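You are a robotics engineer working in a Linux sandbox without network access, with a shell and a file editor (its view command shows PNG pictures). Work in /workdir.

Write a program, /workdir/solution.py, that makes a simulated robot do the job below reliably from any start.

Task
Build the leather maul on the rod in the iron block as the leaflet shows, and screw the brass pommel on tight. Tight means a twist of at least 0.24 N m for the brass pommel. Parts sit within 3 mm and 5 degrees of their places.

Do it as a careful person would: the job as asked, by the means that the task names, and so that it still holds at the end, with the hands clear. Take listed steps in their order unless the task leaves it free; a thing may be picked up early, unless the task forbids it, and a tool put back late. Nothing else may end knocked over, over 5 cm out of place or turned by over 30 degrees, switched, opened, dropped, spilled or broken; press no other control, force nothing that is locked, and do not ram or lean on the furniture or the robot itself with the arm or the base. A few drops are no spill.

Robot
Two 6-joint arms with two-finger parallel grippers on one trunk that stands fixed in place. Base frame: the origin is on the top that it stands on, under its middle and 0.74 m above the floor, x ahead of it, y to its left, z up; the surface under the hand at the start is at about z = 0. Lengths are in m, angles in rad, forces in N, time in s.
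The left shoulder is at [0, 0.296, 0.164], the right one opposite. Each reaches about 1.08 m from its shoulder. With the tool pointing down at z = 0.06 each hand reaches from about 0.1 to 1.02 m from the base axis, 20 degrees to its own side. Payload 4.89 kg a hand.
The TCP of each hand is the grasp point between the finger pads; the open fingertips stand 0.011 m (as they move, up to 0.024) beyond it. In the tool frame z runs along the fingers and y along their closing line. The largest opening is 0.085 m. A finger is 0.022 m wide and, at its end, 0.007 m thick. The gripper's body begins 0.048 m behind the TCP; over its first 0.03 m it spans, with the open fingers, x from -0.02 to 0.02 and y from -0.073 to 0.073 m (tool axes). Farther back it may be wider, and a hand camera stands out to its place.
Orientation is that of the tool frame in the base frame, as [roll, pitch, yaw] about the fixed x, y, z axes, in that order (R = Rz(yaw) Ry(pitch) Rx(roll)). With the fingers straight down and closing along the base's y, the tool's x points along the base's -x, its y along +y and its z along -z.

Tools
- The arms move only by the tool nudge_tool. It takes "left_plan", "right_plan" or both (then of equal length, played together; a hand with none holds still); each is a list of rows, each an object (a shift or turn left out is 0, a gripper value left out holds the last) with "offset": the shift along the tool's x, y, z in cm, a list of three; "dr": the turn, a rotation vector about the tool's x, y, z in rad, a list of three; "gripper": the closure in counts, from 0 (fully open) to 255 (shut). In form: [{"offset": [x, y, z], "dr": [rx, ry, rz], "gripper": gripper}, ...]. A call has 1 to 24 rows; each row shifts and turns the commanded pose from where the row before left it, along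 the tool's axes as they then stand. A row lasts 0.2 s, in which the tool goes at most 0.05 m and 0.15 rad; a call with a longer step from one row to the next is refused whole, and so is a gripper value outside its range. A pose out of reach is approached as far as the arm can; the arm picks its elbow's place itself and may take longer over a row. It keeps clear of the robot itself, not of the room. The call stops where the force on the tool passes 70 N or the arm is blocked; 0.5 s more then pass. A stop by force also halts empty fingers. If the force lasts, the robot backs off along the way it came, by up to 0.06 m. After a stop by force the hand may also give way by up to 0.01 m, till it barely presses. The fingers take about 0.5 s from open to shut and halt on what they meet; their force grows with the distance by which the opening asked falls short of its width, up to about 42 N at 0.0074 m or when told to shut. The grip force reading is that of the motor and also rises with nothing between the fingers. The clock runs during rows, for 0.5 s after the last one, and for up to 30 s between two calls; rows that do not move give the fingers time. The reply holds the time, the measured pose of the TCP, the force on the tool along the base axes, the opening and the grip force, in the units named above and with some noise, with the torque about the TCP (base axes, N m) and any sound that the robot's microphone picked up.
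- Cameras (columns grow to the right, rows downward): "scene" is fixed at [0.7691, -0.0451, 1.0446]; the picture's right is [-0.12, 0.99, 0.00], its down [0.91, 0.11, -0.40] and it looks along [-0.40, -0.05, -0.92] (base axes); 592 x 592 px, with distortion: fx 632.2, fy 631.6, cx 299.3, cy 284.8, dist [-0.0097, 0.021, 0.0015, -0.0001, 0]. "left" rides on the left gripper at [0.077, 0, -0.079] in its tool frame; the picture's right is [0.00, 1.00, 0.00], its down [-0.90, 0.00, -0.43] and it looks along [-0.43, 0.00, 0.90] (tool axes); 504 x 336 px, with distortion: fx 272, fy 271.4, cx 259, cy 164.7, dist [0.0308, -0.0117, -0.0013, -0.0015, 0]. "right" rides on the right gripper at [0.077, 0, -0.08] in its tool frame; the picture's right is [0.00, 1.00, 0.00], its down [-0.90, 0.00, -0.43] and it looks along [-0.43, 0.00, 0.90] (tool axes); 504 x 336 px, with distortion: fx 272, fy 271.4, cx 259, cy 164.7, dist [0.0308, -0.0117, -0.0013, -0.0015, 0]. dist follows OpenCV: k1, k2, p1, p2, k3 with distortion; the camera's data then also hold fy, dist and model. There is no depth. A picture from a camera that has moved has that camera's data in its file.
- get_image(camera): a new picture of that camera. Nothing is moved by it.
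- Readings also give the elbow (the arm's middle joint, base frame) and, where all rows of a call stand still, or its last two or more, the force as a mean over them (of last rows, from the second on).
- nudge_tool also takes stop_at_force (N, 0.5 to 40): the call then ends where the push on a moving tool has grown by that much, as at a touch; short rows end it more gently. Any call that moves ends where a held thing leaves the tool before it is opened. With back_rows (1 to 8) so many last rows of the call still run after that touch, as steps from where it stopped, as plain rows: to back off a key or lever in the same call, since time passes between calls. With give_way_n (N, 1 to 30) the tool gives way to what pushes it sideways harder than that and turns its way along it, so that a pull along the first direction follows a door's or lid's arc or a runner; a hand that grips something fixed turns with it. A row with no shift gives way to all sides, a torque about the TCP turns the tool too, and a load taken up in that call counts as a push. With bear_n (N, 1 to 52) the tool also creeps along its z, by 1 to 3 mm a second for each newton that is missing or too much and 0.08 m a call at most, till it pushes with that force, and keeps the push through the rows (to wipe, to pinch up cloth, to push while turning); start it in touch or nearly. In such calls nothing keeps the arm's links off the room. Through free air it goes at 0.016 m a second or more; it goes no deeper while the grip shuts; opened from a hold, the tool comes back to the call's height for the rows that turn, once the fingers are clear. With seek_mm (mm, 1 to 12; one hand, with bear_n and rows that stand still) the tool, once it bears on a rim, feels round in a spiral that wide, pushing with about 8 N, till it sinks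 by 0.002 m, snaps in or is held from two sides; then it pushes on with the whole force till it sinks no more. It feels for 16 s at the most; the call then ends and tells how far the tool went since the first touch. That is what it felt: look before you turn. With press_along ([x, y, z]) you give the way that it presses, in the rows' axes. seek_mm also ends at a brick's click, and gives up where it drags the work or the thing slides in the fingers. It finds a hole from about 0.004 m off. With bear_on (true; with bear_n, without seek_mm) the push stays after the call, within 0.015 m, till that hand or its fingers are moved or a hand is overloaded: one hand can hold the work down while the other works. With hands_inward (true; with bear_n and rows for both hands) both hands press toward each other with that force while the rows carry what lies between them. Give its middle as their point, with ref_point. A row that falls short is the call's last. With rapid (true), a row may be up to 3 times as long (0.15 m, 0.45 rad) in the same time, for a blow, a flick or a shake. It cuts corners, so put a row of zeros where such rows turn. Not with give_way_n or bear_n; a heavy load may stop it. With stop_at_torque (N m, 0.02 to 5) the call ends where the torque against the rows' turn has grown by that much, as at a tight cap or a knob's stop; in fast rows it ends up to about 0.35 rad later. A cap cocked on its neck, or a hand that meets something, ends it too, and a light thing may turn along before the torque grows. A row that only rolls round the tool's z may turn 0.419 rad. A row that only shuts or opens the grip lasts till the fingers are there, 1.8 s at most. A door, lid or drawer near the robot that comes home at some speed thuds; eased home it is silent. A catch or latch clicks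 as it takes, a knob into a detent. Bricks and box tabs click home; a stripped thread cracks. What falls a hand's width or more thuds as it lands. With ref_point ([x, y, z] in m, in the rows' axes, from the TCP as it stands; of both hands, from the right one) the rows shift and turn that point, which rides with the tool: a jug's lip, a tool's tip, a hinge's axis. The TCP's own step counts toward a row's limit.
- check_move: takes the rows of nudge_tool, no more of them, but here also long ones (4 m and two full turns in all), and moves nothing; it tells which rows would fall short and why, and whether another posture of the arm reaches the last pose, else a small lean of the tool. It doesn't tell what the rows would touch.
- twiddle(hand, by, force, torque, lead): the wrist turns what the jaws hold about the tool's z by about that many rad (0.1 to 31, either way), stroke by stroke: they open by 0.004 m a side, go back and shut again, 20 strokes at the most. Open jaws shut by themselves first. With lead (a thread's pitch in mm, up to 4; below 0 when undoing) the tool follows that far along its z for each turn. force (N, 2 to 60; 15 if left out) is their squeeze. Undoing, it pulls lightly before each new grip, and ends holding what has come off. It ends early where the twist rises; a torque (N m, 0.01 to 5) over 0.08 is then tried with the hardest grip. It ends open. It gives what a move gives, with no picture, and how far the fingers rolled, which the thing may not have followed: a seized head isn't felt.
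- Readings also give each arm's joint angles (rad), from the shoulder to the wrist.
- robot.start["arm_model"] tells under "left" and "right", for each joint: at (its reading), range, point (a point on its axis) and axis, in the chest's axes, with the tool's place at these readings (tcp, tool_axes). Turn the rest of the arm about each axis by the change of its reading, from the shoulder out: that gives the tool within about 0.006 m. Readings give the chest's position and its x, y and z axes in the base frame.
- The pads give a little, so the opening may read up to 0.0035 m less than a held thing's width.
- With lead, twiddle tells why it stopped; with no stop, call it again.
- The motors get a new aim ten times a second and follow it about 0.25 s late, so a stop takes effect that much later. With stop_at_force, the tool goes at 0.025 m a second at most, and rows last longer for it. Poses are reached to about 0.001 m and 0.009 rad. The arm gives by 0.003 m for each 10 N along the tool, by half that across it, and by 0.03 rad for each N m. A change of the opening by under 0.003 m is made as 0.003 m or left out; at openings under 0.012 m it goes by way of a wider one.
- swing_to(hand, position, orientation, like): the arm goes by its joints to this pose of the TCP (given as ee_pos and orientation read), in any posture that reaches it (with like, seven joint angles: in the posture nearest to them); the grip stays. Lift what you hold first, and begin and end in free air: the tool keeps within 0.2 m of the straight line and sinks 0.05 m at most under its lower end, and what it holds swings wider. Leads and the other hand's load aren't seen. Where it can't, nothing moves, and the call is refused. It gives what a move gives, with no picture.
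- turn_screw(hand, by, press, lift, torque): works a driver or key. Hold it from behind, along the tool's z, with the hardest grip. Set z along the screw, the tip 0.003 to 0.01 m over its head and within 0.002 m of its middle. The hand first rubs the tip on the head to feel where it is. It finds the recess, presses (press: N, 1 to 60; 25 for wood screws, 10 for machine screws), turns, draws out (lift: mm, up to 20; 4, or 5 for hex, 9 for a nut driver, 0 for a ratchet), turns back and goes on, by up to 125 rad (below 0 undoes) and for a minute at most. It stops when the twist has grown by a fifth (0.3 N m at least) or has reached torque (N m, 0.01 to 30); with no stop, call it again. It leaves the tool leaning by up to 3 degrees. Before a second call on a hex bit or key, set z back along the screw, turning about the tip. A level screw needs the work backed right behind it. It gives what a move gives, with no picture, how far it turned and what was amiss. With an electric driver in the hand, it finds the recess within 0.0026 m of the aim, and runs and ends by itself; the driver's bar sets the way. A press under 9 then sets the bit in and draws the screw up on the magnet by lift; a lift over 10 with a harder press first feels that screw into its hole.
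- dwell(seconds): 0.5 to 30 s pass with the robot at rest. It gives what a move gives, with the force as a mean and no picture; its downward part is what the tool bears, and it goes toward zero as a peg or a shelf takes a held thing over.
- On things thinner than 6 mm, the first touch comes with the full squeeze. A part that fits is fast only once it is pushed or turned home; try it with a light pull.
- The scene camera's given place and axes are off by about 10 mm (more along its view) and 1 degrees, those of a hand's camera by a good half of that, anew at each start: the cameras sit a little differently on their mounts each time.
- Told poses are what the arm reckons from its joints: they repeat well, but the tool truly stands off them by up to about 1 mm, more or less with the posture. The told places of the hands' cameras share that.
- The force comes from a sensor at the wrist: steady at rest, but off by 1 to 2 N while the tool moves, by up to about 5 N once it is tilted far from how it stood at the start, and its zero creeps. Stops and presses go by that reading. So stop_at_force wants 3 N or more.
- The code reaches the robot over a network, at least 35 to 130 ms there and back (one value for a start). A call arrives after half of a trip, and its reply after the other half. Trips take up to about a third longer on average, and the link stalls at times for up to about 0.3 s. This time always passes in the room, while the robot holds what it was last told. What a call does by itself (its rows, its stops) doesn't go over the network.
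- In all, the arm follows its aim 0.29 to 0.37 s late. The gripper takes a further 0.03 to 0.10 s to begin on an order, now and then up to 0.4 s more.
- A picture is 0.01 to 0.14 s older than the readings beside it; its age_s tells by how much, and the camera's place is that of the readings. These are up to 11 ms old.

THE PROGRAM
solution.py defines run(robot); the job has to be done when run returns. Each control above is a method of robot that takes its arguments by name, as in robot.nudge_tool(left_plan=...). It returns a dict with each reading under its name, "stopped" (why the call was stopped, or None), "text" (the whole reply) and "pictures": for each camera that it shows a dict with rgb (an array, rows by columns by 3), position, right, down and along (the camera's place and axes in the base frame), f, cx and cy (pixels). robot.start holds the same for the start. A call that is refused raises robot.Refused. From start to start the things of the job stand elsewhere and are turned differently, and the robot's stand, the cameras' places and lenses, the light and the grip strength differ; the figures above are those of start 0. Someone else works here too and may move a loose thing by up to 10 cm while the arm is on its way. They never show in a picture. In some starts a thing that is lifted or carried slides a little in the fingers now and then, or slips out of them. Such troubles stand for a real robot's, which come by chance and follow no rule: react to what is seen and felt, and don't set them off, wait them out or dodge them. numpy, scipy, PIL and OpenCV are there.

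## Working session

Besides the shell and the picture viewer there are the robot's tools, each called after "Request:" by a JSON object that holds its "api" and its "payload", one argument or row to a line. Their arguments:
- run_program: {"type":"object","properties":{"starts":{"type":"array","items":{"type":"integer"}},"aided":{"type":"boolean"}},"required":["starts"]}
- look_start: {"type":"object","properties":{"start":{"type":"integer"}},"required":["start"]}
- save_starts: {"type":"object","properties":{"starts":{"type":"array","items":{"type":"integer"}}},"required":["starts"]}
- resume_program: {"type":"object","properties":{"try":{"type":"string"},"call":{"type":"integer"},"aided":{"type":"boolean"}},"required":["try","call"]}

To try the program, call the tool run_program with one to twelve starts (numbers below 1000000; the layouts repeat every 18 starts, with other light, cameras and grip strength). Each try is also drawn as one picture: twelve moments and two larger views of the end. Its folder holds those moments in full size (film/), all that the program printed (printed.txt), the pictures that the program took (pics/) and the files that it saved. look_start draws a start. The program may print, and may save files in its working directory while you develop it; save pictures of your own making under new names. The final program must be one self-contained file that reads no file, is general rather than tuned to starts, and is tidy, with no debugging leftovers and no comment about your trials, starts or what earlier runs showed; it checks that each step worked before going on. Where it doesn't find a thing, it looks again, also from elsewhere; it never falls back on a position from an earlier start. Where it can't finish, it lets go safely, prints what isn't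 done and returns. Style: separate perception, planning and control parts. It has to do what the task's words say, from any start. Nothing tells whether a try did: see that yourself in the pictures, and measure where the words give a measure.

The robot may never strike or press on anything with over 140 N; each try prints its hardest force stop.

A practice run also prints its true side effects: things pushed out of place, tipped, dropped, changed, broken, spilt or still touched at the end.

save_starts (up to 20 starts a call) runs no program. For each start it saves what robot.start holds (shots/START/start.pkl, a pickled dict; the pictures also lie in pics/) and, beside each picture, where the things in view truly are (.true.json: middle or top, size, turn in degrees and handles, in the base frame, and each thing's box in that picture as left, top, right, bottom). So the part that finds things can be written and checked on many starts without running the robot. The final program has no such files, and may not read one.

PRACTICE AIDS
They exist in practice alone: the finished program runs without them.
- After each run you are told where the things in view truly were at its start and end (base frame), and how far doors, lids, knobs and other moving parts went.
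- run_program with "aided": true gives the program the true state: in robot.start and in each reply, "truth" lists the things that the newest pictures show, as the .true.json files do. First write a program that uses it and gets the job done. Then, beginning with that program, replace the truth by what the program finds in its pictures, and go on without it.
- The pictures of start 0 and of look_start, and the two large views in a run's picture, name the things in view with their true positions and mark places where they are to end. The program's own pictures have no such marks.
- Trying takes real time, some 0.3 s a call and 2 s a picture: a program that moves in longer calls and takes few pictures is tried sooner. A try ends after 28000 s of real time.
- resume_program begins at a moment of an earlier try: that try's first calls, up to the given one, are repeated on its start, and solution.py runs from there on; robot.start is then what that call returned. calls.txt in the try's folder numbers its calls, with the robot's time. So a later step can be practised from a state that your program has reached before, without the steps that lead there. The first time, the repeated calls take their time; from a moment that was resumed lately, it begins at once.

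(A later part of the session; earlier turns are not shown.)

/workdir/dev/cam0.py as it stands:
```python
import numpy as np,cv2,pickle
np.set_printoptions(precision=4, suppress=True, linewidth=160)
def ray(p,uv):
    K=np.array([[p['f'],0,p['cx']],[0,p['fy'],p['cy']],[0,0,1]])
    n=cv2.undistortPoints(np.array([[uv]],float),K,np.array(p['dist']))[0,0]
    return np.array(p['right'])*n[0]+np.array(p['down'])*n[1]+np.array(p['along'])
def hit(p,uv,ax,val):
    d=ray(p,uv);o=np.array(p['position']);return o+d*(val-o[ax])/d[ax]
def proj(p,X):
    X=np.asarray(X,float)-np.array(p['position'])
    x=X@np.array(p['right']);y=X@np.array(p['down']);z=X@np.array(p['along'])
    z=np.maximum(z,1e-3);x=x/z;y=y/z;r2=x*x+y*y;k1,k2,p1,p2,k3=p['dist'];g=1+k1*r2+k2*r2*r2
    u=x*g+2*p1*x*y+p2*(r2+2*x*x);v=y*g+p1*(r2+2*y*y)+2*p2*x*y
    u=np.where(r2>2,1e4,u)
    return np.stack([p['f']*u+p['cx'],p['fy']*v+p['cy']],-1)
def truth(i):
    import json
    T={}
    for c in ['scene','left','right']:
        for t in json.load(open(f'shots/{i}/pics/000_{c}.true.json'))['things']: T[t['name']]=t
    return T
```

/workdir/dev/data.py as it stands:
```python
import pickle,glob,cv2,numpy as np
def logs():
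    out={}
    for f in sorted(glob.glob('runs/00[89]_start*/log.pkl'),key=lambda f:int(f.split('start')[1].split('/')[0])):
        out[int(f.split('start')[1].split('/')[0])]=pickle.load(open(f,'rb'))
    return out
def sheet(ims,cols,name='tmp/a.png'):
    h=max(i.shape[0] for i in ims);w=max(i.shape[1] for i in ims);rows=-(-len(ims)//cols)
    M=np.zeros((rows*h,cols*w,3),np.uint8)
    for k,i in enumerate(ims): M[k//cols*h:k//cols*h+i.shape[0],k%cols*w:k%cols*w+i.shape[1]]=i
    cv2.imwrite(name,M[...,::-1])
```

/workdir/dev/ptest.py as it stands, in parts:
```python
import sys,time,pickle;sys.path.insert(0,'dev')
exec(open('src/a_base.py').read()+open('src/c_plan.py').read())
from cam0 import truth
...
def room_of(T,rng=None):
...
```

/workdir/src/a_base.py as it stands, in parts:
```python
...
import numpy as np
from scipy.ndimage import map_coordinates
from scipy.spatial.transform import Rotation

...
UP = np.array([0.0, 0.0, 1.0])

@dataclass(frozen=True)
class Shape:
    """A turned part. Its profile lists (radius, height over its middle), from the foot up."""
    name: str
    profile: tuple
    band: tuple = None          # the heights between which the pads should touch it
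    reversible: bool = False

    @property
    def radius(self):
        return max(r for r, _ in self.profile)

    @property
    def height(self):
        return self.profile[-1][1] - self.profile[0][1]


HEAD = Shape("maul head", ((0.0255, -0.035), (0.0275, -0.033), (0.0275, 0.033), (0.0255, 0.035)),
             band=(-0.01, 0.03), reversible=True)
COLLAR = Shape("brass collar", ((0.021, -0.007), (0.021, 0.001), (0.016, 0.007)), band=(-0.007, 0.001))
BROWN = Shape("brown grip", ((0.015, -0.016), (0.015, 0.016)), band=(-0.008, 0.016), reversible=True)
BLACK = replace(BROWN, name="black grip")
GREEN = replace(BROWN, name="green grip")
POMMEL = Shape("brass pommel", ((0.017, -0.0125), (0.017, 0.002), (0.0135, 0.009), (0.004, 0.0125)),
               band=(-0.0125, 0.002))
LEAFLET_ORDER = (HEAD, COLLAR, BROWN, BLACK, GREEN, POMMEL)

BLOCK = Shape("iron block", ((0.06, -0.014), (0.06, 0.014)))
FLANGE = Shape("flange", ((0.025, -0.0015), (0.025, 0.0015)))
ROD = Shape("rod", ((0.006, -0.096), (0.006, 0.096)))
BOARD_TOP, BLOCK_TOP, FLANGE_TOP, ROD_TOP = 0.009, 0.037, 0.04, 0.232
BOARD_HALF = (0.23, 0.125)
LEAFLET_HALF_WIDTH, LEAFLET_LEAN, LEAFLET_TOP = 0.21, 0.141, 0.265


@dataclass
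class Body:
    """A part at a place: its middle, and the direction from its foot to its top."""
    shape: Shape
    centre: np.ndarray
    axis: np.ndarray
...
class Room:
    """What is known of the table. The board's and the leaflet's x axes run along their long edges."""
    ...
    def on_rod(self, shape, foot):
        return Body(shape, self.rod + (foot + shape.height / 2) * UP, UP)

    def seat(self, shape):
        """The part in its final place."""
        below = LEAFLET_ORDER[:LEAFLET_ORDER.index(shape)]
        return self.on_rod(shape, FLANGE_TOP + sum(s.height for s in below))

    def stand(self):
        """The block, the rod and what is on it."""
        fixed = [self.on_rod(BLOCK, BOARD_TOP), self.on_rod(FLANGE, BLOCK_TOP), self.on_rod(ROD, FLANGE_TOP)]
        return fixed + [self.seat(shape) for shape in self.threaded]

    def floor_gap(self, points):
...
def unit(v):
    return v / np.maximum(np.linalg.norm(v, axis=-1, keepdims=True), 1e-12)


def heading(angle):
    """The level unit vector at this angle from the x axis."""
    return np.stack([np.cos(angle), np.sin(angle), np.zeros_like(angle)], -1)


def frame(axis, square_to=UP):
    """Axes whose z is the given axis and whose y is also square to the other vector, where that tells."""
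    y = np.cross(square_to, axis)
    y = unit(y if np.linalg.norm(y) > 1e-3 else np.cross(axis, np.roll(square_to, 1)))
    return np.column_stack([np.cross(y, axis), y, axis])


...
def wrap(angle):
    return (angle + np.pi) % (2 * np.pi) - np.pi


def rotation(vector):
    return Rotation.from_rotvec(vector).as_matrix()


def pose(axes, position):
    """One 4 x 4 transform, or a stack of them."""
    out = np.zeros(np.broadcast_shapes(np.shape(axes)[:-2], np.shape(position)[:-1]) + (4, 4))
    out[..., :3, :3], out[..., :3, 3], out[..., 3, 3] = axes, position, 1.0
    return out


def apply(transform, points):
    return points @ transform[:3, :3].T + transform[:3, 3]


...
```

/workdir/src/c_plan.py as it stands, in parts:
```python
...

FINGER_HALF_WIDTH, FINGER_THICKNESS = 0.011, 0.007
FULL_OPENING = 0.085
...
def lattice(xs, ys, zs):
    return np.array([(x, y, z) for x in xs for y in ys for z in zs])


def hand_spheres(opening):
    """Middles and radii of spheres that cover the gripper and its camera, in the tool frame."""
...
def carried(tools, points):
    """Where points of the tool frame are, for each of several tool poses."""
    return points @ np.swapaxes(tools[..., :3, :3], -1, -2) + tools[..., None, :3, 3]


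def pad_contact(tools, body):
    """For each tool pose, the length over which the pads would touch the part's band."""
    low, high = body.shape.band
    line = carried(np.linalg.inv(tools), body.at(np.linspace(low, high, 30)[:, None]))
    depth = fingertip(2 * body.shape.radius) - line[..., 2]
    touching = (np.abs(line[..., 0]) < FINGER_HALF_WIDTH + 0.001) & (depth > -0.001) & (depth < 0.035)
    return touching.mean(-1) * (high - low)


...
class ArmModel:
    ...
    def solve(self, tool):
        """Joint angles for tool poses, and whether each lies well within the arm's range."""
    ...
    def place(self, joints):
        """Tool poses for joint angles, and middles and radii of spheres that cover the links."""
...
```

View /workdir/tmp/a.png

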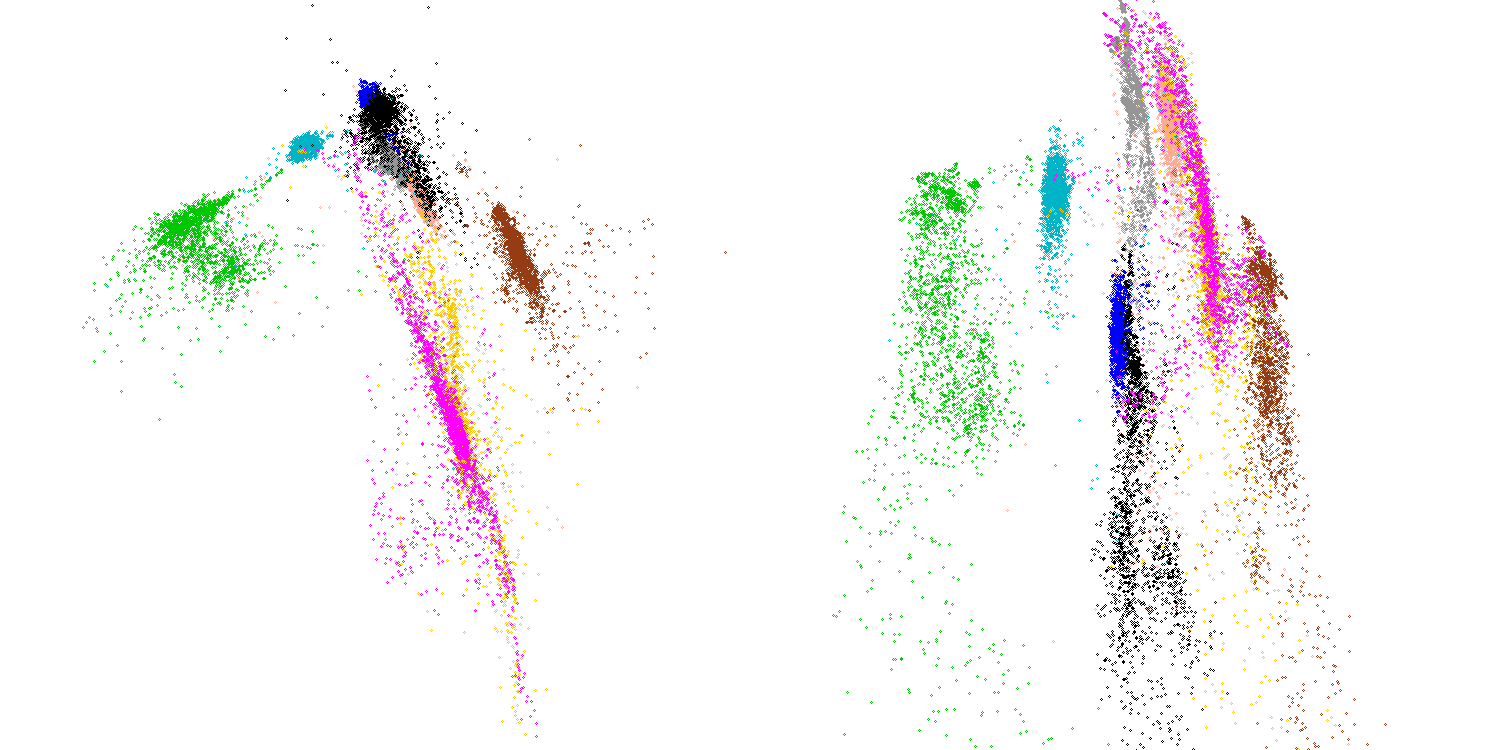

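```bash
cd /workdir && python - <<'E'
s=open('src/a_base.py').read()
a=s.index('@dataclass(frozen=True)');b=s.index('@dataclass\nclass Body')
s=s[:a]+'''@dataclass(frozen=True)
class Shape:
    """A turned part. Its profile lists (radius, height over its middle), from the foot up."""
    name: str
    material: str
    profile: tuple
    band: tuple = None          # the heights between which the pads should touch it
    bores: tuple = (0, 0)       # radius of the hole in its foot and in its top
    reversible: bool = False

    @property
    def radius(self):
        return max(r for r, _ in self.profile)

    @property
    def height(self):
        return self.profile[-1][1] - self.profile[0][1]


HEAD = Shape("maul head", "white", ((0.0255, -0.035), (0.0275, -0.033), (0.0275, 0.033), (0.0255, 0.035)),
             band=(-0.01, 0.03), bores=(0.007, 0.007), reversible=True)
COLLAR = Shape("brass collar", "brass", ((0.021, -0.007), (0.021, 0.001), (0.016, 0.007)),
               band=(-0.007, 0.001), bores=(0.007, 0.007))
BROWN = Shape("brown grip", "brown", ((0.015, -0.016), (0.015, 0.016)),
              band=(-0.008, 0.016), bores=(0.007, 0.007), reversible=True)
BLACK = replace(BROWN, name="black grip", material="black")
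GREEN = replace(BROWN, name="green grip", material="green")
POMMEL = Shape("brass pommel", "brass", ((0.017, -0.0125), (0.017, 0.002), (0.0135, 0.009), (0.004, 0.0125)),
               band=(-0.0125, 0.002), bores=(0.005, 0))
LEAFLET_ORDER = (HEAD, COLLAR, BROWN, BLACK, GREEN, POMMEL)

BLOCK = Shape("iron block", "black", ((0.06, -0.014), (0.06, 0.014)))
FLANGE = Shape("flange", None, ((0.025, -0.0015), (0.025, 0.0015)))
ROD = Shape("rod", None, ((0.006, -0.09), (0.006, 0.09)))
TIP = Shape("threaded tip", None, ((0.0045, -0.006), (0.0045, 0.006)))
BOARD_TOP, BLOCK_TOP, FLANGE_TOP, ROD_TOP = 0.009, 0.037, 0.04, 0.232
BOARD_HALF = (0.23, 0.125)
LEAFLET_HALF_WIDTH, LEAFLET_LEAN, LEAFLET_TOP = 0.21, 0.141, 0.265


'''+s[b:]
s=s.replace('''        fixed = [self.on_rod(BLOCK, BOARD_TOP), self.on_rod(FLANGE, BLOCK_TOP), self.on_rod(ROD, FLANGE_TOP)]
        return fixed + [self.seat(shape) for shape in self.threaded]
''','''        feet = (BLOCK, BOARD_TOP), (FLANGE, BLOCK_TOP), (ROD, FLANGE_TOP), (TIP, ROD_TOP - TIP.height)
        return [self.on_rod(*pair) for pair in feet] + [self.seat(shape) for shape in self.threaded]
''')
s=s.replace("from scipy.ndimage import map_coordinates\n","")
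open('src/a_base.py','w').write(s)
# move the hand geometry to the shared part
p=open('src/c_plan.py').read()
a=p.index('FINGER_HALF_WIDTH, FINGER');b=p.index('def pad_contact')
s+='\n\n'+p[a:b].rstrip()+'\n';p=p[:a]+p[b:]
open('src/a_base.py','w').write(s);open('src/c_plan.py','w').write(p)
E
cat > src/b_see.py <<'E'


# ======================================================================================
# Perception
# ======================================================================================

# Colours as (log red/green, log blue/green, log brightness) under white light: mean and spread.
COLOURS = (
    ("mat", (-0.19, -0.14, -0.35), (0.035, 0.04, 0.35)),
    ("wood", (0.165, -0.31, -0.05), (0.03, 0.05, 0.25)),
    ("wood", (0.19, -0.37, -0.6), (0.04, 0.07, 0.3)),
    ("white", (0.02, -0.08, 0.15), (0.035, 0.05, 0.25)),
    ("white", (0.06, -0.17, -0.15), (0.035, 0.05, 0.25)),
    ("black", (0.01, -0.02, -1.3), (0.05, 0.07, 0.45)),
    ("black", (0.08, -0.15, -2.0), (0.08, 0.12, 0.45)),
    ("brown", (0.47, -0.48, -1.1), (0.08, 0.12, 0.6)),
    ("green", (-0.51, -0.42, -0.9), (0.12, 0.13, 0.7)),
    ("brass", (0.24, -0.97, -0.7), (0.13, 0.22, 0.6)),
    ("brass", (0.12, -0.6, 0.1), (0.06, 0.14, 0.25)),
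)


def log_colours(rgb):
    red, green, blue = np.moveaxis(np.log(cv2.GaussianBlur(rgb.astype(np.float32), (0, 0), 0.8) + 4), -1, 0)
    return np.dstack([red - green, blue - green, green])


def light_of(rgb):
    """A camera's colour cast and exposure: the shift at which it shows most of both mat and wood."""
    colours = log_colours(rgb)[::2, ::2].reshape(-1, 3)
    counts = np.histogram2d(*colours[:, :2].T, bins=200, range=[[-1, 1], [-1, 1]])[0]
    counts = cv2.GaussianBlur(counts, (0, 0), 1.5)
    mat, wood = np.array(COLOURS[0][1]), np.array(COLOURS[1][1])
    casts = lattice(*[np.arange(-0.25, 0.25, 0.01)] * 2, [0])
    shown = [counts[tuple((100 * (casts + c)[:, :2] + 100).astype(int).T)] for c in (mat, wood)]
    cast = casts[np.argmax(shown[0] * shown[1])]
    likeness = np.linalg.norm((colours - cast - mat)[:, :2], axis=1)
    return np.median(colours[likeness <= likeness.min() + 0.04], axis=0) - mat - [0, 0, 0.05]


def material_maps(rgb, light):
    """For each material, how likely each pixel is to show it."""
    colours, maps = log_colours(rgb) - light.astype(np.float32), {}
    for name, mean, spread in COLOURS:
        distance = np.sum(((colours - np.float32(mean)) / np.float32(spread)) ** 2, -1)
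        maps[name] = maps.get(name, 0) + (1 + distance / 8) ** -5.5 / np.float32(np.prod(spread))
    total = sum(maps.values()) + 0.5
    return {name: density / total for name, density in maps.items()}


class View:
    """A picture with its camera, the materials that it shows, and what of it the fingers hide."""

    def __init__(self, picture, light, mount=np.eye(4), tool=None, opening=None):
        axes = np.column_stack([picture["right"], picture["down"], picture["along"]])
        self.camera = pose(Rotation.from_matrix(axes).as_matrix(), picture["position"]) @ mount
        self.focus = np.array([picture["f"], picture.get("fy", picture["f"])])
        self.middle = np.array([picture["cx"], picture["cy"]])
        self.distortion = picture.get("dist", np.zeros(5))
        self.image = cv2.GaussianBlur(picture["rgb"].astype(np.float32), (0, 0), 0.6)
        self.maps = material_maps(picture["rgb"], light)
        self.tool = tool
        self.clear = np.zeros(self.image.shape[:2], np.float32)
        self.clear[2:-2, 2:-2] = 1
        if opening is not None:
            points, radii = hand_spheres(opening)
            for point, radius in zip(apply(tool, points), radii):
                depth = (point - self.eye) @ self.camera[:3, 2]
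                if depth > 0.02:
                    size = int(self.focus[0] * max(radius, 0.007) / depth)
                    cv2.circle(self.clear, self.project(point).astype(int).tolist(), size, 0, -1)

    @property
    def eye(self):
        return self.camera[:3, 3]

    def project(self, points):
        local = (points - self.eye) @ self.camera[:3, :3]
        x, y = np.moveaxis(np.clip(local[..., :2] / np.maximum(local[..., 2:], 1e-4), -1.6, 1.6), -1, 0)
        k1, k2, p1, p2, k3 = self.distortion
        r2 = x * x + y * y
        gain = 1 + r2 * (k1 + r2 * (k2 + r2 * k3)) + 2 * (p1 * y + p2 * x)
        return np.stack([x * gain + p2 * r2, y * gain + p1 * r2], -1) * self.focus + self.middle

    def hide(self, points):
        """Leave out the part of the picture that a known thing with these corners covers."""
        ahead = points[(points - self.eye) @ self.camera[:3, 2] > 0.01]
        if len(ahead) > 2:
            cv2.fillConvexPoly(self.clear, cv2.convexHull(self.project(ahead).astype(np.int32)), 0)


def sample(layer, pixels):
    """Values of a picture at a table of pixels, zero outside of it."""
    return cv2.remap(layer, pixels.astype(np.float32), None, cv2.INTER_LINEAR)


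@dataclass
class Edges:
    """Points on a thing's visible edges, each with the direction across the edge and the line of sight."""
    points: np.ndarray
    normals: np.ndarray
    outer: np.ndarray           # whether the point is on the outline
    material: str


def edges_from(points, tangents, outer, centre, eye, material):
    normals = unit(np.cross(tangents, points - eye))
    normals *= np.where(np.sum(normals * (points - centre), -1, keepdims=True) < 0, -1, 1)
    return Edges(points, normals, outer, material)


def body_edges(body, eye):
    """Outline, creases and bores of a part, as seen from the eye."""
    axes, profile = frame(body.axis), np.array(body.shape.profile)
    x, y, z = (eye - body.centre) @ axes
    distance, bearing = np.hypot(x, y), np.arctan2(y, x)
    slopes = np.diff(profile, axis=0)
    faces = np.vstack([[0, -1], unit(slopes[:, ::-1] * [1, -1]), [0, 1]])
    spacing, found = max(body.shape.radius / 8, 0.001), []

    def ring(radius, height, keep, outer):
        turns = bearing + np.linspace(0, 2 * np.pi, int(2 * np.pi * radius / spacing) + 6, endpoint=False)
        toward = np.column_stack([distance * np.cos(turns - bearing) - radius, np.full(len(turns), z - height)])
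        chosen = keep(toward)
        found.append((radius * heading(turns[chosen]) + height * UP, heading(turns[chosen] + np.pi / 2), outer))

    for (radius, height), below, above in zip(profile, faces, faces[1:]):
        ring(radius, height, lambda toward: (toward @ below > 0) != (toward @ above > 0), True)
        if below @ above < 0.85:
            ring(radius, height, lambda toward: np.minimum(unit(toward) @ below, unit(toward) @ above) > 0.15, False)
    for radius, end in zip(body.shape.bores, (0, -1)):
        if radius:
            ring(radius, profile[end, 1], lambda toward: unit(toward) @ faces[end] > 0.3, False)
    for start, slope, face in zip(profile, slopes, faces[1:]):
        grazing = (start[0] - face[1] * (z - start[1]) / face[0]) / max(distance, 1e-6)
        count = int(np.linalg.norm(slope) / spacing) + 1
        line = start + (np.arange(count)[:, None] + 0.5) / count * slope
        for turn in bearing + np.arccos(grazing) * np.array([-1, 1]) if abs(grazing) < 1 else ():
            plane = np.array([heading(turn), UP])
            found.append((line @ plane, np.tile(slope @ plane, (count, 1)), True))
    points, tangents = (np.vstack([f[k] for f in found]) @ axes.T for k in (0, 1))
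    outer = np.concatenate([np.full(len(f[0]), f[2]) for f in found])
    return edges_from(points + body.centre, tangents, outer, body.centre, eye, body.shape.material)


def panel_edges(corners, eye, material):
    """Outline of a flat four-cornered thing."""
    sides = np.roll(corners, -1, axis=0) - corners
    points = (corners[:, None] + np.linspace(0.03, 0.97, 30)[:, None] * sides[:, None]).reshape(-1, 3)
    return edges_from(points, np.repeat(sides, 30, axis=0), np.ones(len(points), bool), corners.mean(0), eye, material)


def search_edges(view, edges, reach):
    """Look across each edge in the picture. Returns by how many pixels it is off, and how plain it is."""
    pixels = view.project(edges.points)
    across = unit(view.project(edges.points + 1e-4 * edges.normals) - pixels)
    steps = np.arange(-np.ceil(1.5 * reach) - 3, np.ceil(1.5 * reach) + 3.1, 0.5)
    lines = pixels[:, None] + steps[:, None] * across[:, None]
    colours, clear = sample(view.image, lines), sample(view.clear, lines)
    change = np.linalg.norm(colours[:, 7:-5] - colours[:, 5:-7], axis=-1)
    contrast = change / np.sqrt(colours[:, 6:-6].mean(-1) + 10)
    plain = contrast / (contrast + 0.5) * (np.minimum(clear[:, 12:], clear[:, :-12]) > 0.99)
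    if edges.material:
        inside = sample(view.maps[edges.material], lines)
        leaving = np.clip(inside[:, 1:-11] - inside[:, 11:-1], 0, 1)
        plain *= np.where(edges.outer[:, None], 0.3 + 0.7 * leaving, 0.7)
    peak = (change[:, 1:-1] >= change[:, :-2]) & (change[:, 1:-1] > change[:, 2:])
    best = np.argmax(peak * plain[:, 1:-1] * np.exp(-0.5 * (steps[7:-7] / reach) ** 2), axis=1)
    rows = np.arange(len(best))
    before, at, after = (change[rows, best + k] for k in range(3))
    offsets = steps[7:-7][best] + 0.25 * np.clip((after - before) / (2 * at - before - after + 1e-6), -1, 1)
    return offsets, peak[rows, best] * plain[rows, best + 1], clear[:, len(steps) // 2] > 0.99


def small_move(change, centre):
    """The transform that shifts by the first three values and turns round the centre by the last three."""
    turn = rotation(change[3:])
    return pose(turn, centre + change[:3] - turn @ centre)


@dataclass
class Fit:
    transform: np.ndarray       # moves the thing to where the pictures show it
    mount: np.ndarray           # corrects the camera
    support: float              # mean plainness of the edges that agree
    evidence: float             # edges that agree, less those that are missing


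def fit_edges(edges_at, centre, views, freedom, reaches, mount_freedom=None, gap_at=None):
    """Move a thing, and if asked the camera on its mount, until its edges lie on those in the pictures.

    edges_at(transform, eye) lists its edges. The freedoms are the spreads of three shifts and three turns.
    gap_at(transform) is its height over what it rests on.
    """
    spread = np.maximum(np.concatenate([freedom, np.zeros(6) if mount_freedom is None else mount_freedom]), 1e-7)
    state, cameras = np.zeros(12), [view.camera for view in views]
    for reach in (*reaches, None):
        transform, mount = small_move(state[:6], centre), small_move(state[6:], np.zeros(3))
        found = []
        for view, camera in zip(views, cameras):
            view.camera = camera @ mount
            for edges in edges_at(transform, view.eye):
                sight = edges.points - view.eye
                local = edges.normals @ view.camera[:3, :3]
                moved = view.project(edges.points + 1e-4 * edges.normals) - view.project(edges.points)
                slopes = np.hstack([edges.normals, np.cross(edges.points - centre - state[:3], edges.normals),
                                    -local, np.cross(local, sight @ view.camera[:3, :3])])
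                found.append((slopes * np.linalg.norm(moved, axis=1, keepdims=True) * 1e4,
                              *search_edges(view, edges, reach or 1.0)))
            view.camera = camera
        slopes, offsets, plain, seen = (np.concatenate(column) for column in zip(*found))
        if reach is None:
            agreement = (plain * np.exp(-0.5 * (offsets / 0.7) ** 2))[seen]
            return Fit(transform, mount, agreement.sum() / max(seen.sum(), 20), np.sum(agreement - 0.2))
        normal, pull = np.diag(spread ** -2), -state * spread ** -2
        if gap_at is not None:
            normal[2, 2] += 0.0003 ** -2
            pull[2] -= gap_at(transform) * 0.0003 ** -2
        step = np.zeros(12)
        for _ in range(3):
            weights = plain / (1 + ((offsets - slopes @ step) / (0.5 * reach)) ** 2) ** 2 / (0.5 * reach) ** 2
            step = np.linalg.solve(normal + slopes.T * weights @ slopes, pull + slopes.T * weights @ offsets)
        state += step


def fit_bodies(bodies, views, freedom, reaches, **options):
    def edges_at(transform, eye):
        return [body_edges(body.moved(transform), eye) for body in bodies]

    return fit_edges(edges_at, bodies[0].centre, views, freedom, reaches, **options)


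def match(views, material, inside, around):
    """For each row of points, how far those inside show the material and those around it do not."""
    sums = np.zeros((4, len(inside)))
    for view in views:
        for k, points in enumerate((inside, around(view) if callable(around) else around)):
            pixels = view.project(points)
            clear = sample(view.clear, pixels)
            sums[2 * k] += (clear * sample(view.maps[material], pixels)).mean(1)
            sums[2 * k + 1] += clear.mean(1)
    return sums[0] / (sums[1] + 0.1) - sums[2] / (sums[3] + 0.01)


def match_body(views, body, centres):
    """How well the part, shifted to each of the centres, matches the colours in the pictures."""
    shape = body.shape
    ring = 0.72 * shape.radius * heading(np.arange(8) * np.pi / 4) @ frame(body.axis).T
    inside = np.vstack([ring + h * shape.height * body.axis for h in (-0.3, 0.3)])

    def around(view):
        edges = body_edges(replace(body, centre=centres.mean(0)), view.eye)
        outline = (edges.points - centres.mean(0) + (0.003 + shape.radius / 5) * edges.normals)[edges.outer]
        return centres[:, None] + outline[::4]

    return match(views, shape.material, centres[:, None] + inside, around)
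E
cat > dev/lib.py <<'E'
import sys,time,pickle;sys.path.insert(0,'dev')
exec(open('src/a_base.py').read()+open('src/b_see.py').read()+(open('src/b_see2.py').read() if __import__('os').path.exists('src/b_see2.py') else '')+open('src/c_plan.py').read())
exec(open('dev/ptest.py').read().split("from cam0 import truth")[1].split("if __name__")[0])
from data import logs,sheet
np.set_printoptions(precision=4, suppress=True, linewidth=170)
def overlay(view,edgesets,centre=None,size=100,zoom=4,show=True):
    c=view.project(centre) if centre is not None else None
    im=view.image.clip(0,255).astype(np.uint8)
    if c is None: o=np.zeros(2);crop=im
    else: o=np.round(c)-size//2;crop=cv2.warpAffine(im,np.array([[1,0,-o[0]],[0,1,-o[1]]]),(size,size))
    crop=cv2.resize(crop,None,fx=zoom,fy=zoom,interpolation=cv2.INTER_CUBIC)
    for e in edgesets:
        for p,out in zip(view.project(e.points),e.outer):
            q=((p-o+.5)*zoom-.5);cv2.circle(crop,(int(round(q[0])),int(round(q[1]))),1 if zoom>1.5 else 0,(255,0,0) if out else (0,80,255),-1)
    return crop
PAL=dict(mat=(0,110,110),wood=(230,190,140),white=(255,255,255),black=(0,0,0),brown=(200,40,0),green=(0,255,0),brass=(255,220,0))
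def classes(v):
    s=sum(v.maps.values());im=sum(v.maps[k][...,None]*np.array(c) for k,c in PAL.items())+(1-s)[...,None]*np.array([120,0,200])
    return (im*(0.5+0.5*v.clear[...,None])).astype(np.uint8)
E
cat > tmp/t1.py <<'E'
exec(open('dev/lib.py').read())
D=logs();ims=[]
for i,(log,T) in D.items():
    print(i,light_of(log[0]['pic']['rgb']),light_of(log[1]['pic']['rgb']),light_of(log[2]['pic']['rgb']))
for i,k in [(0,1),(7,3),(12,4),(2,8),(14,10),(16,14),(4,13),(3,17),(7,18)]:
    log=D[i][0];l=log[k];t=time.time();v=View(l['pic'],light_of(log[1]['pic']['rgb']),tool=l['tool'],opening=l['opening']);ims.append(classes(v))
print(time.time()-t);sheet(ims,3)
E
python tmp/t1.py
```

```text
0 [ 0.0294 -0.0846  4.9269] [-0.0275 -0.0075  5.0636] [-0.0263 -0.0071  5.0184]
1 [ 0.0164 -0.058   5.1265] [ 0.0186 -0.0626  5.2609] [ 0.0212 -0.0627  5.2143]
2 [ 0.0183 -0.0168  5.1321] [-0.0664  0.052   5.1238] [-0.0673  0.0524  5.0165]
3 [-0.0606  0.0034  5.2782] [-0.0395 -0.0251  5.2184] [-0.0416 -0.0273  5.0701]
4 [-0.025  -0.0466  4.9762] [-0.0386 -0.045   5.0672] [-0.0371 -0.0463  4.9397]
5 [-0.0393  0.0018  5.0926] [-0.0395 -0.0073  5.0794] [-0.0356 -0.0053  5.1422]
7 [ 0.0682 -0.0803  4.9402] [ 0.0742 -0.0879  4.8281] [ 0.0766 -0.0862  4.8441]
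9 [ 0.0015 -0.0206  5.1292] [ 0.0024 -0.0329  5.0147] [ 0.0023 -0.0339  4.963 ]
10 [ 0.0736 -0.0165  4.8381] [-0.0086  0.0337  4.9242] [-0.008   0.0357  4.9641]
11 [ 0.0284 -0.0269  5.1486] [-0.007  -0.0346  5.1352] [-0.0063 -0.0341  5.0942]
12 [ 0.0605 -0.1085  5.0908] [ 0.0567 -0.1128  5.0317] [ 0.0583 -0.1121  5.0372]
14 [ 0.0592 -0.1179  4.7703] [-0.0244 -0.0512  4.9717] [-0.0244 -0.0528  4.841 ]
16 [-0.1362  0.2466  5.5639] [-0.0189 -0.0245  5.1746] [-0.0188 -0.0246  5.1369]
17 [ 0.0539 -0.0616  5.1387] [ 0.0491 -0.0506  5.0698] [ 0.0497 -0.0505  5.1002]
0.08086800575256348
```

View /workdir/tmp/a.png

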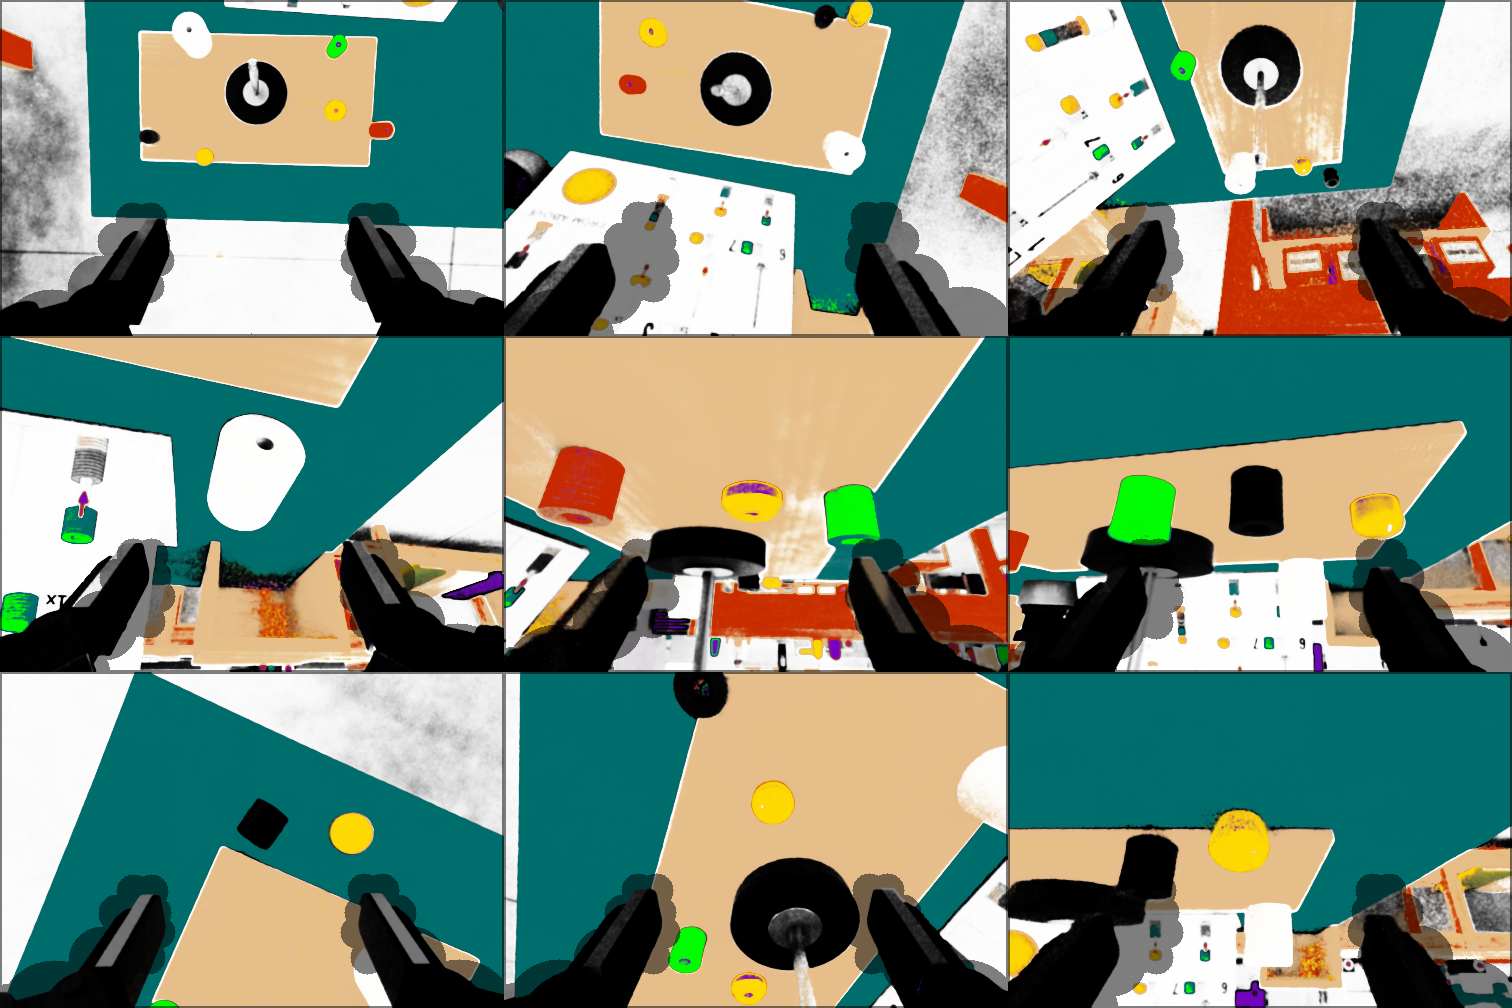

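```bash
cd /workdir && python - <<'E'
s=open('src/b_see.py').read()
s=s.replace("cast = casts[np.argmax(shown[0] * shown[1])]","cast = casts[np.argmax(shown[0] * shown[1] * np.exp(-np.sum((casts / 0.12) ** 2, 1)))]")
open('src/b_see.py','w').write(s)
E
cat > src/b_see2.py <<'E'


def table_grid(centre, half, spacing):
    steps = np.arange(-half, half + 1e-9, spacing)
    return lattice(centre[0] + steps, centre[1] + steps, [0.0])


def find_block(view):
    """Where the picture shows a dark disc with wood round it, or None."""
    circle = heading(np.arange(16) * np.pi / 8)
    spots = table_grid([0.55, 0.0], 0.6, 0.008)
    disc = np.vstack([r * circle + BLOCK_TOP * UP for r in (0.038, 0.053)])
    rim = np.vstack([r * circle + BOARD_TOP * UP for r in (0.08, 0.1)])
    dark = match([view], "black", spots[:, None] + disc, spots[:, None] + rim)
    wood = match([view], "wood", spots[:, None] + rim, spots[:, None] + disc)
    best = np.argmax(dark + wood)
    return spots[best] if min(dark[best], wood[best]) > 0.4 else None


def calibrate(views, room):
    """Find the rod, and the camera's true place on its mount, from pictures of the stand. None if they disagree."""
    rod, correction = room.rod, np.eye(4)
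    for count, reaches in ((1, (10, 8, 6, 4, 2)), (None, (4, 3, 2, 1.5, 1, 1))):
        bodies = replace(room, rod=rod).stand()[:count]
        fit = fit_bodies(bodies, views, [0.01, 0.01, 0, 0, 0, 0], reaches, mount_freedom=[0.007] * 3 + [0.012] * 3)
        rod, correction = apply(fit.transform, rod), correction @ fit.mount
        for view in views:
            view.camera = view.camera @ fit.mount
    return (rod, correction) if fit.support > 0.2 else None


def fit_panel(views, place, corners, material, reaches):
    """Shift and turn a flat thing on the table till its outline fits."""
    def edges_at(transform, eye):
        return [panel_edges(apply(transform @ place, corners), eye, material)]

    fit = fit_edges(edges_at, place[:3, 3], views, [0.02, 0.02, 0, 0, 0, 0.1], reaches)
    return fit.transform @ place if fit.support > 0.15 else None


BOARD_CORNERS = np.array([[1, 1, 0], [1, -1, 0], [-1, -1, 0], [-1, 1, 0]]) * [*BOARD_HALF, 0] + BOARD_TOP * UP
LEAFLET_CORNERS = (np.array([[1, 0, 0], [-1, 0, 0], [-1, 1, 1], [1, 1, 1]])
                   * [LEAFLET_HALF_WIDTH, LEAFLET_LEAN, LEAFLET_TOP])


def placements(spots, yaws):
    return pose(rotation(yaws[:, None] * UP), spots[:, None]).reshape(-1, 4, 4)


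def find_board(views, rod):
    places = placements(table_grid(rod, 0.03, 0.015), np.radians(np.arange(0, 180, 3)))
    outline = panel_edges(BOARD_CORNERS, UP, None).points[::4]
    inside, around = (carried(places, outline * [scale, scale, 1]) for scale in (0.9, 1.12))
    return fit_panel(views, places[np.argmax(match(views, "wood", inside, around))], BOARD_CORNERS, "wood",
                     (8, 6, 4, 2, 1.5))


def find_leaflet(views, rod):
    """The leaflet's place: a white, leaning sheet that faces the stand, with its foot on the mat."""
    backs = rotation(np.radians(np.arange(0, 360, 5))[:, None] * UP)
    feet = lattice(np.arange(-0.3, 0.31, 0.025), np.arange(0.1, 0.4, 0.015), [0.0])
    places = pose(backs[:, None], rod + feet @ np.swapaxes(backs, 1, 2)).reshape(-1, 4, 4)
    top = np.array([0.0, LEAFLET_LEAN, LEAFLET_TOP])
    along = lattice(np.linspace(-0.19, 0.19, 8), [0], [0])
    face = np.vstack([along + 0.05 * top, along + 0.4 * top])
    front = np.vstack([along - [0, 0.012, 0], lattice([-0.235, 0.235], [-0.01, 0.02], [0])])
    white = match(views, "white", carried(places, face), carried(places, front))
    mat = match(views, "mat", carried(places, front), carried(places, face))
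    return fit_panel(views, places[np.argmax(white + mat)], LEAFLET_CORNERS, "white", (12, 10, 8, 6, 4, 2, 1.5))


def hide_fixed_things(view, room):
    for body in room.stand():
        if body.shape is not FLANGE:
            wider = body_edges(body, view.eye)
            view.hide(wider.points + 0.0015 * wider.normals)
    view.hide(panel_edges(apply(room.leaflet, LEAFLET_CORNERS), view.eye, None).points)
E
cat > tmp/t2.py <<'E'
exec(open('dev/lib.py').read())
D=logs();ims=[];out={}
for i,(log,T) in D.items():
    tr=room_of(T);t=time.time();light=light_of(log[1]['pic']['rgb'])
    g=find_block(View(log[0]['pic'],light_of(log[0]['pic']['rgb'])))
    V=[View(l['pic'],light,tool=l['tool'],opening=l['opening']) for l in log[1:7]]
    room=Room(find_block(V[0]));r0=room.rod;rod,M=calibrate(V,room);room.rod=rod
    room.board=find_board(V,rod);room.leaflet=find_leaflet(V,rod)
    d=lambda A,B:np.round([*(np.linalg.inv(B)@A)[:2,3]*1000,np.degrees(wrap(2*np.arctan2(*(np.linalg.inv(B)@A)[1::-1,0]))/2)],1) if A is not None else None
    print(i,'scene',np.round((g-tr.rod)[:2]*1000),'first',np.round((r0-tr.rod)[:2]*1000),'rod',np.round((rod-tr.rod)[:2]*1000,1),'mount',np.round(M[:3,3]*1000,1),np.round(np.degrees(Rotation.from_matrix(M[:3,:3]).as_rotvec()),2),'board',d(room.board,tr.board),'leaf',d(room.leaflet,tr.leaflet),round(time.time()-t,1))
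    out[i]=(room,M,light)
    if i in(0,7,12):
        for k in (1,3,5): v=V[k];ims.append(overlay(v,[body_edges(b,v.eye) for b in room.stand()]+[panel_edges(apply(room.board,BOARD_CORNERS),v.eye,None),panel_edges(apply(room.leaflet,LEAFLET_CORNERS),v.eye,None)],zoom=1))
pickle.dump({i:((r.rod,r.board,r.leaflet),M,l) for i,(r,M,l) in out.items()},open('tmp/cal.pkl','wb'));sheet(ims,3)
E
python tmp/t2.py
```

```text
Traceback (most recent call last):
  File "/workdir/tmp/t2.py", line 8, in <module>
    room.board=find_board(V,rod);room.leaflet=find_leaflet(V,rod)
                                              ~~~~~~~~~~~~^^^^^^^
  File "<string>", line 546, in find_leaflet
  File "<string>", line 462, in match
  File "<string>", line 317, in sample
cv2.error: OpenCV(4.12.0) /io/opencv/modules/imgproc/src/imgwarp.cpp:1713: error: (-215:Assertion failed) dst.cols < SHRT_MAX && dst.rows < SHRT_MAX && src.cols < SHRT_MAX && src.rows < SHRT_MAX in function 'remap'
```

View /workdir/tmp/a.png

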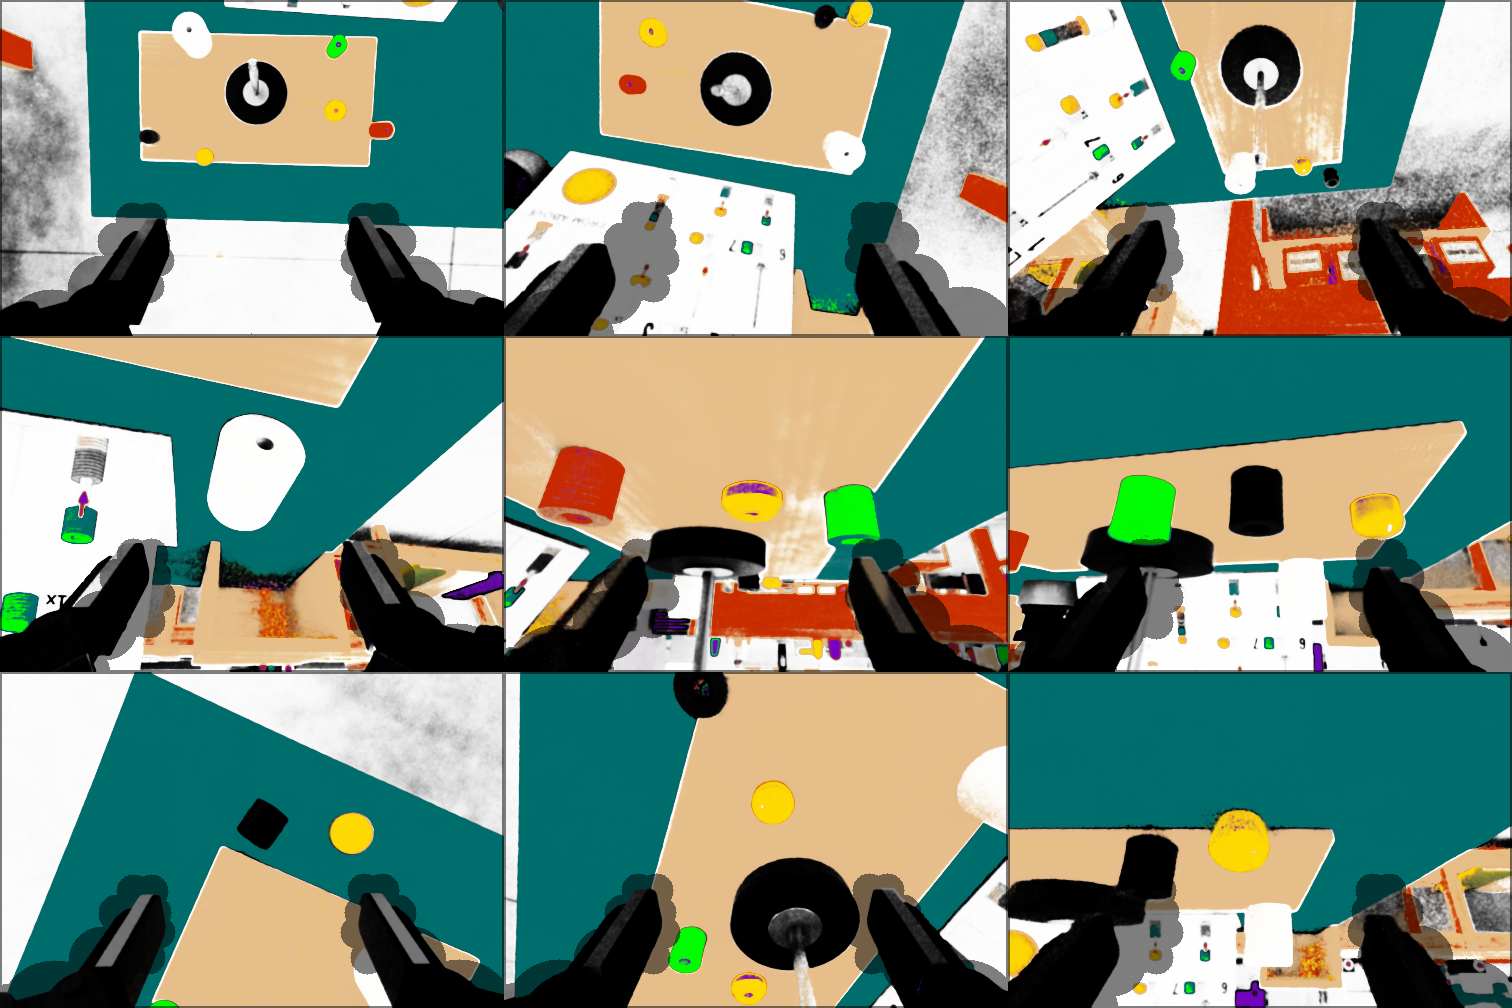

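```bash
cd /workdir && sed -i 's/np.arange(0, 360, 5)/np.arange(0, 360, 6)/; s/np.arange(-0.3, 0.31, 0.025), np.arange(0.1, 0.4, 0.015)/np.arange(-0.3, 0.31, 0.03), np.arange(0.1, 0.35, 0.015)/' src/b_see2.py && python tmp/t2.py
```

```text
0 scene [ 15. -30.] first [ 7. 10.] rod [-0.   0.1] mount [  2.    1.  -19.2] [ 0.5  -0.52  0.86] board [ 0.1 -0.1 -0.3] leaf [-148.2 -426.8    2.6] 2.8
1 scene [ 20. -21.] first [ 4. 11.] rod [-0.8  1.5] mount [-7.1  0.4 -7.3] [ 0.71  0.53 -0.17] board [ 2.2 -0.4  0.2] leaf [-0.8  1.8 -0.2] 2.6
2 scene [-18.  -6.] first [ 6. -6.] rod [0.3 1.2] mount [ 5.5  8.2 -9.9] [0.14 0.45 0.26] board [ 1.5 -0.9 -0.2] leaf [-2.   1.7 -0.1] 2.0
3 scene [28.  3.] first [-4. -5.] rod [0.3 1.2] mount [-0.7  3.  -0.8] [-0.31  0.33  0.28] board [ 1.6 -0.8  0.1] leaf [ 0.6  0.5 -0.2] 2.1
4 scene [14.  3.] first [6. 3.] rod [ 0.7 -0.1] mount [-1.8  2.3 -8.7] [0.47 0.43 0.23] board [ 0.5 -0.  -0.1] leaf [-1.6  2.8  0.5] 2.1
5 scene [13. 18.] first [5. 2.] rod [0.2 0.9] mount [ 1.9  4.5 -3.7] [ 0.39  0.19 -0.15] board [ 0.7 -0.7 -0.2] leaf [-179.1 -397.5    1. ] 2.1
7 scene [16. -7.] first [ 8. -7.] rod [-0.5  0.3] mount [10.1 -0.5 14.7] [ 0.07 -0.05 -0.24] board [ 2.4  0.8 -0.5] leaf [-1.   2.   0.1] 2.4
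9 scene [14.  3.] first [-2.  3.] rod [0.4 0.4] mount [-3.4  3.7 -1.6] [ 0.31 -0.14 -0.61] board [ 1.4 -0.6  0.6] leaf [-0.4  1.1  0.1] 2.4
10 scene [3. 1.] first [ 3. -7.] rod [-1.4 -0.1] mount [ 5.7  0.9 -2.9] [-0.28 -0.35  0.79] board [2.  1.3 0.3] leaf [ 0.8  1.9 -0.1] 2.3
11 scene [ 5. -9.] first [ 5. -1.] rod [-0.3  0.4] mount [3.5 0.9 0.9] [-0.06 -0.03  0.08] board [2.5 0.2 0.6] leaf [-2.3  2.  -0.6] 3.1
12 scene [ 2. -2.] first [ 2. -2.] rod [0.9 0.6] mount [ 2.9  2.7 -8.4] [ 0.21 -0.07  0.49] board [ 0.6 -0.9 -0. ] leaf [ 1.4  0.6 -0.4] 2.9
14 scene [6. 5.] first [-2. -3.] rod [-0.4  0.1] mount [ 6.2  1.8 -4.8] [-0.21 -0.11 -0.76] board [ 2.   0.3 -0.3] leaf [-1.7  1.2 -0.5] 2.3
16 scene [-18.  18.] first [ 6. -6.] rod [0.5 0.1] mount [3.2 1.  4.3] [-0.03  0.36 -0.04] board [-2.4  0.2  0. ] leaf [0.7 2.  0.1] 2.6
17 scene [12.  5.] first [ 4. -3.] rod [ 0.3 -0.4] mount [  4.2   4.7 -11. ] [-0.24  0.33  0.11] board [0.5 0.3 0.5] leaf [0.1 1.2 0.2] 2.6
```

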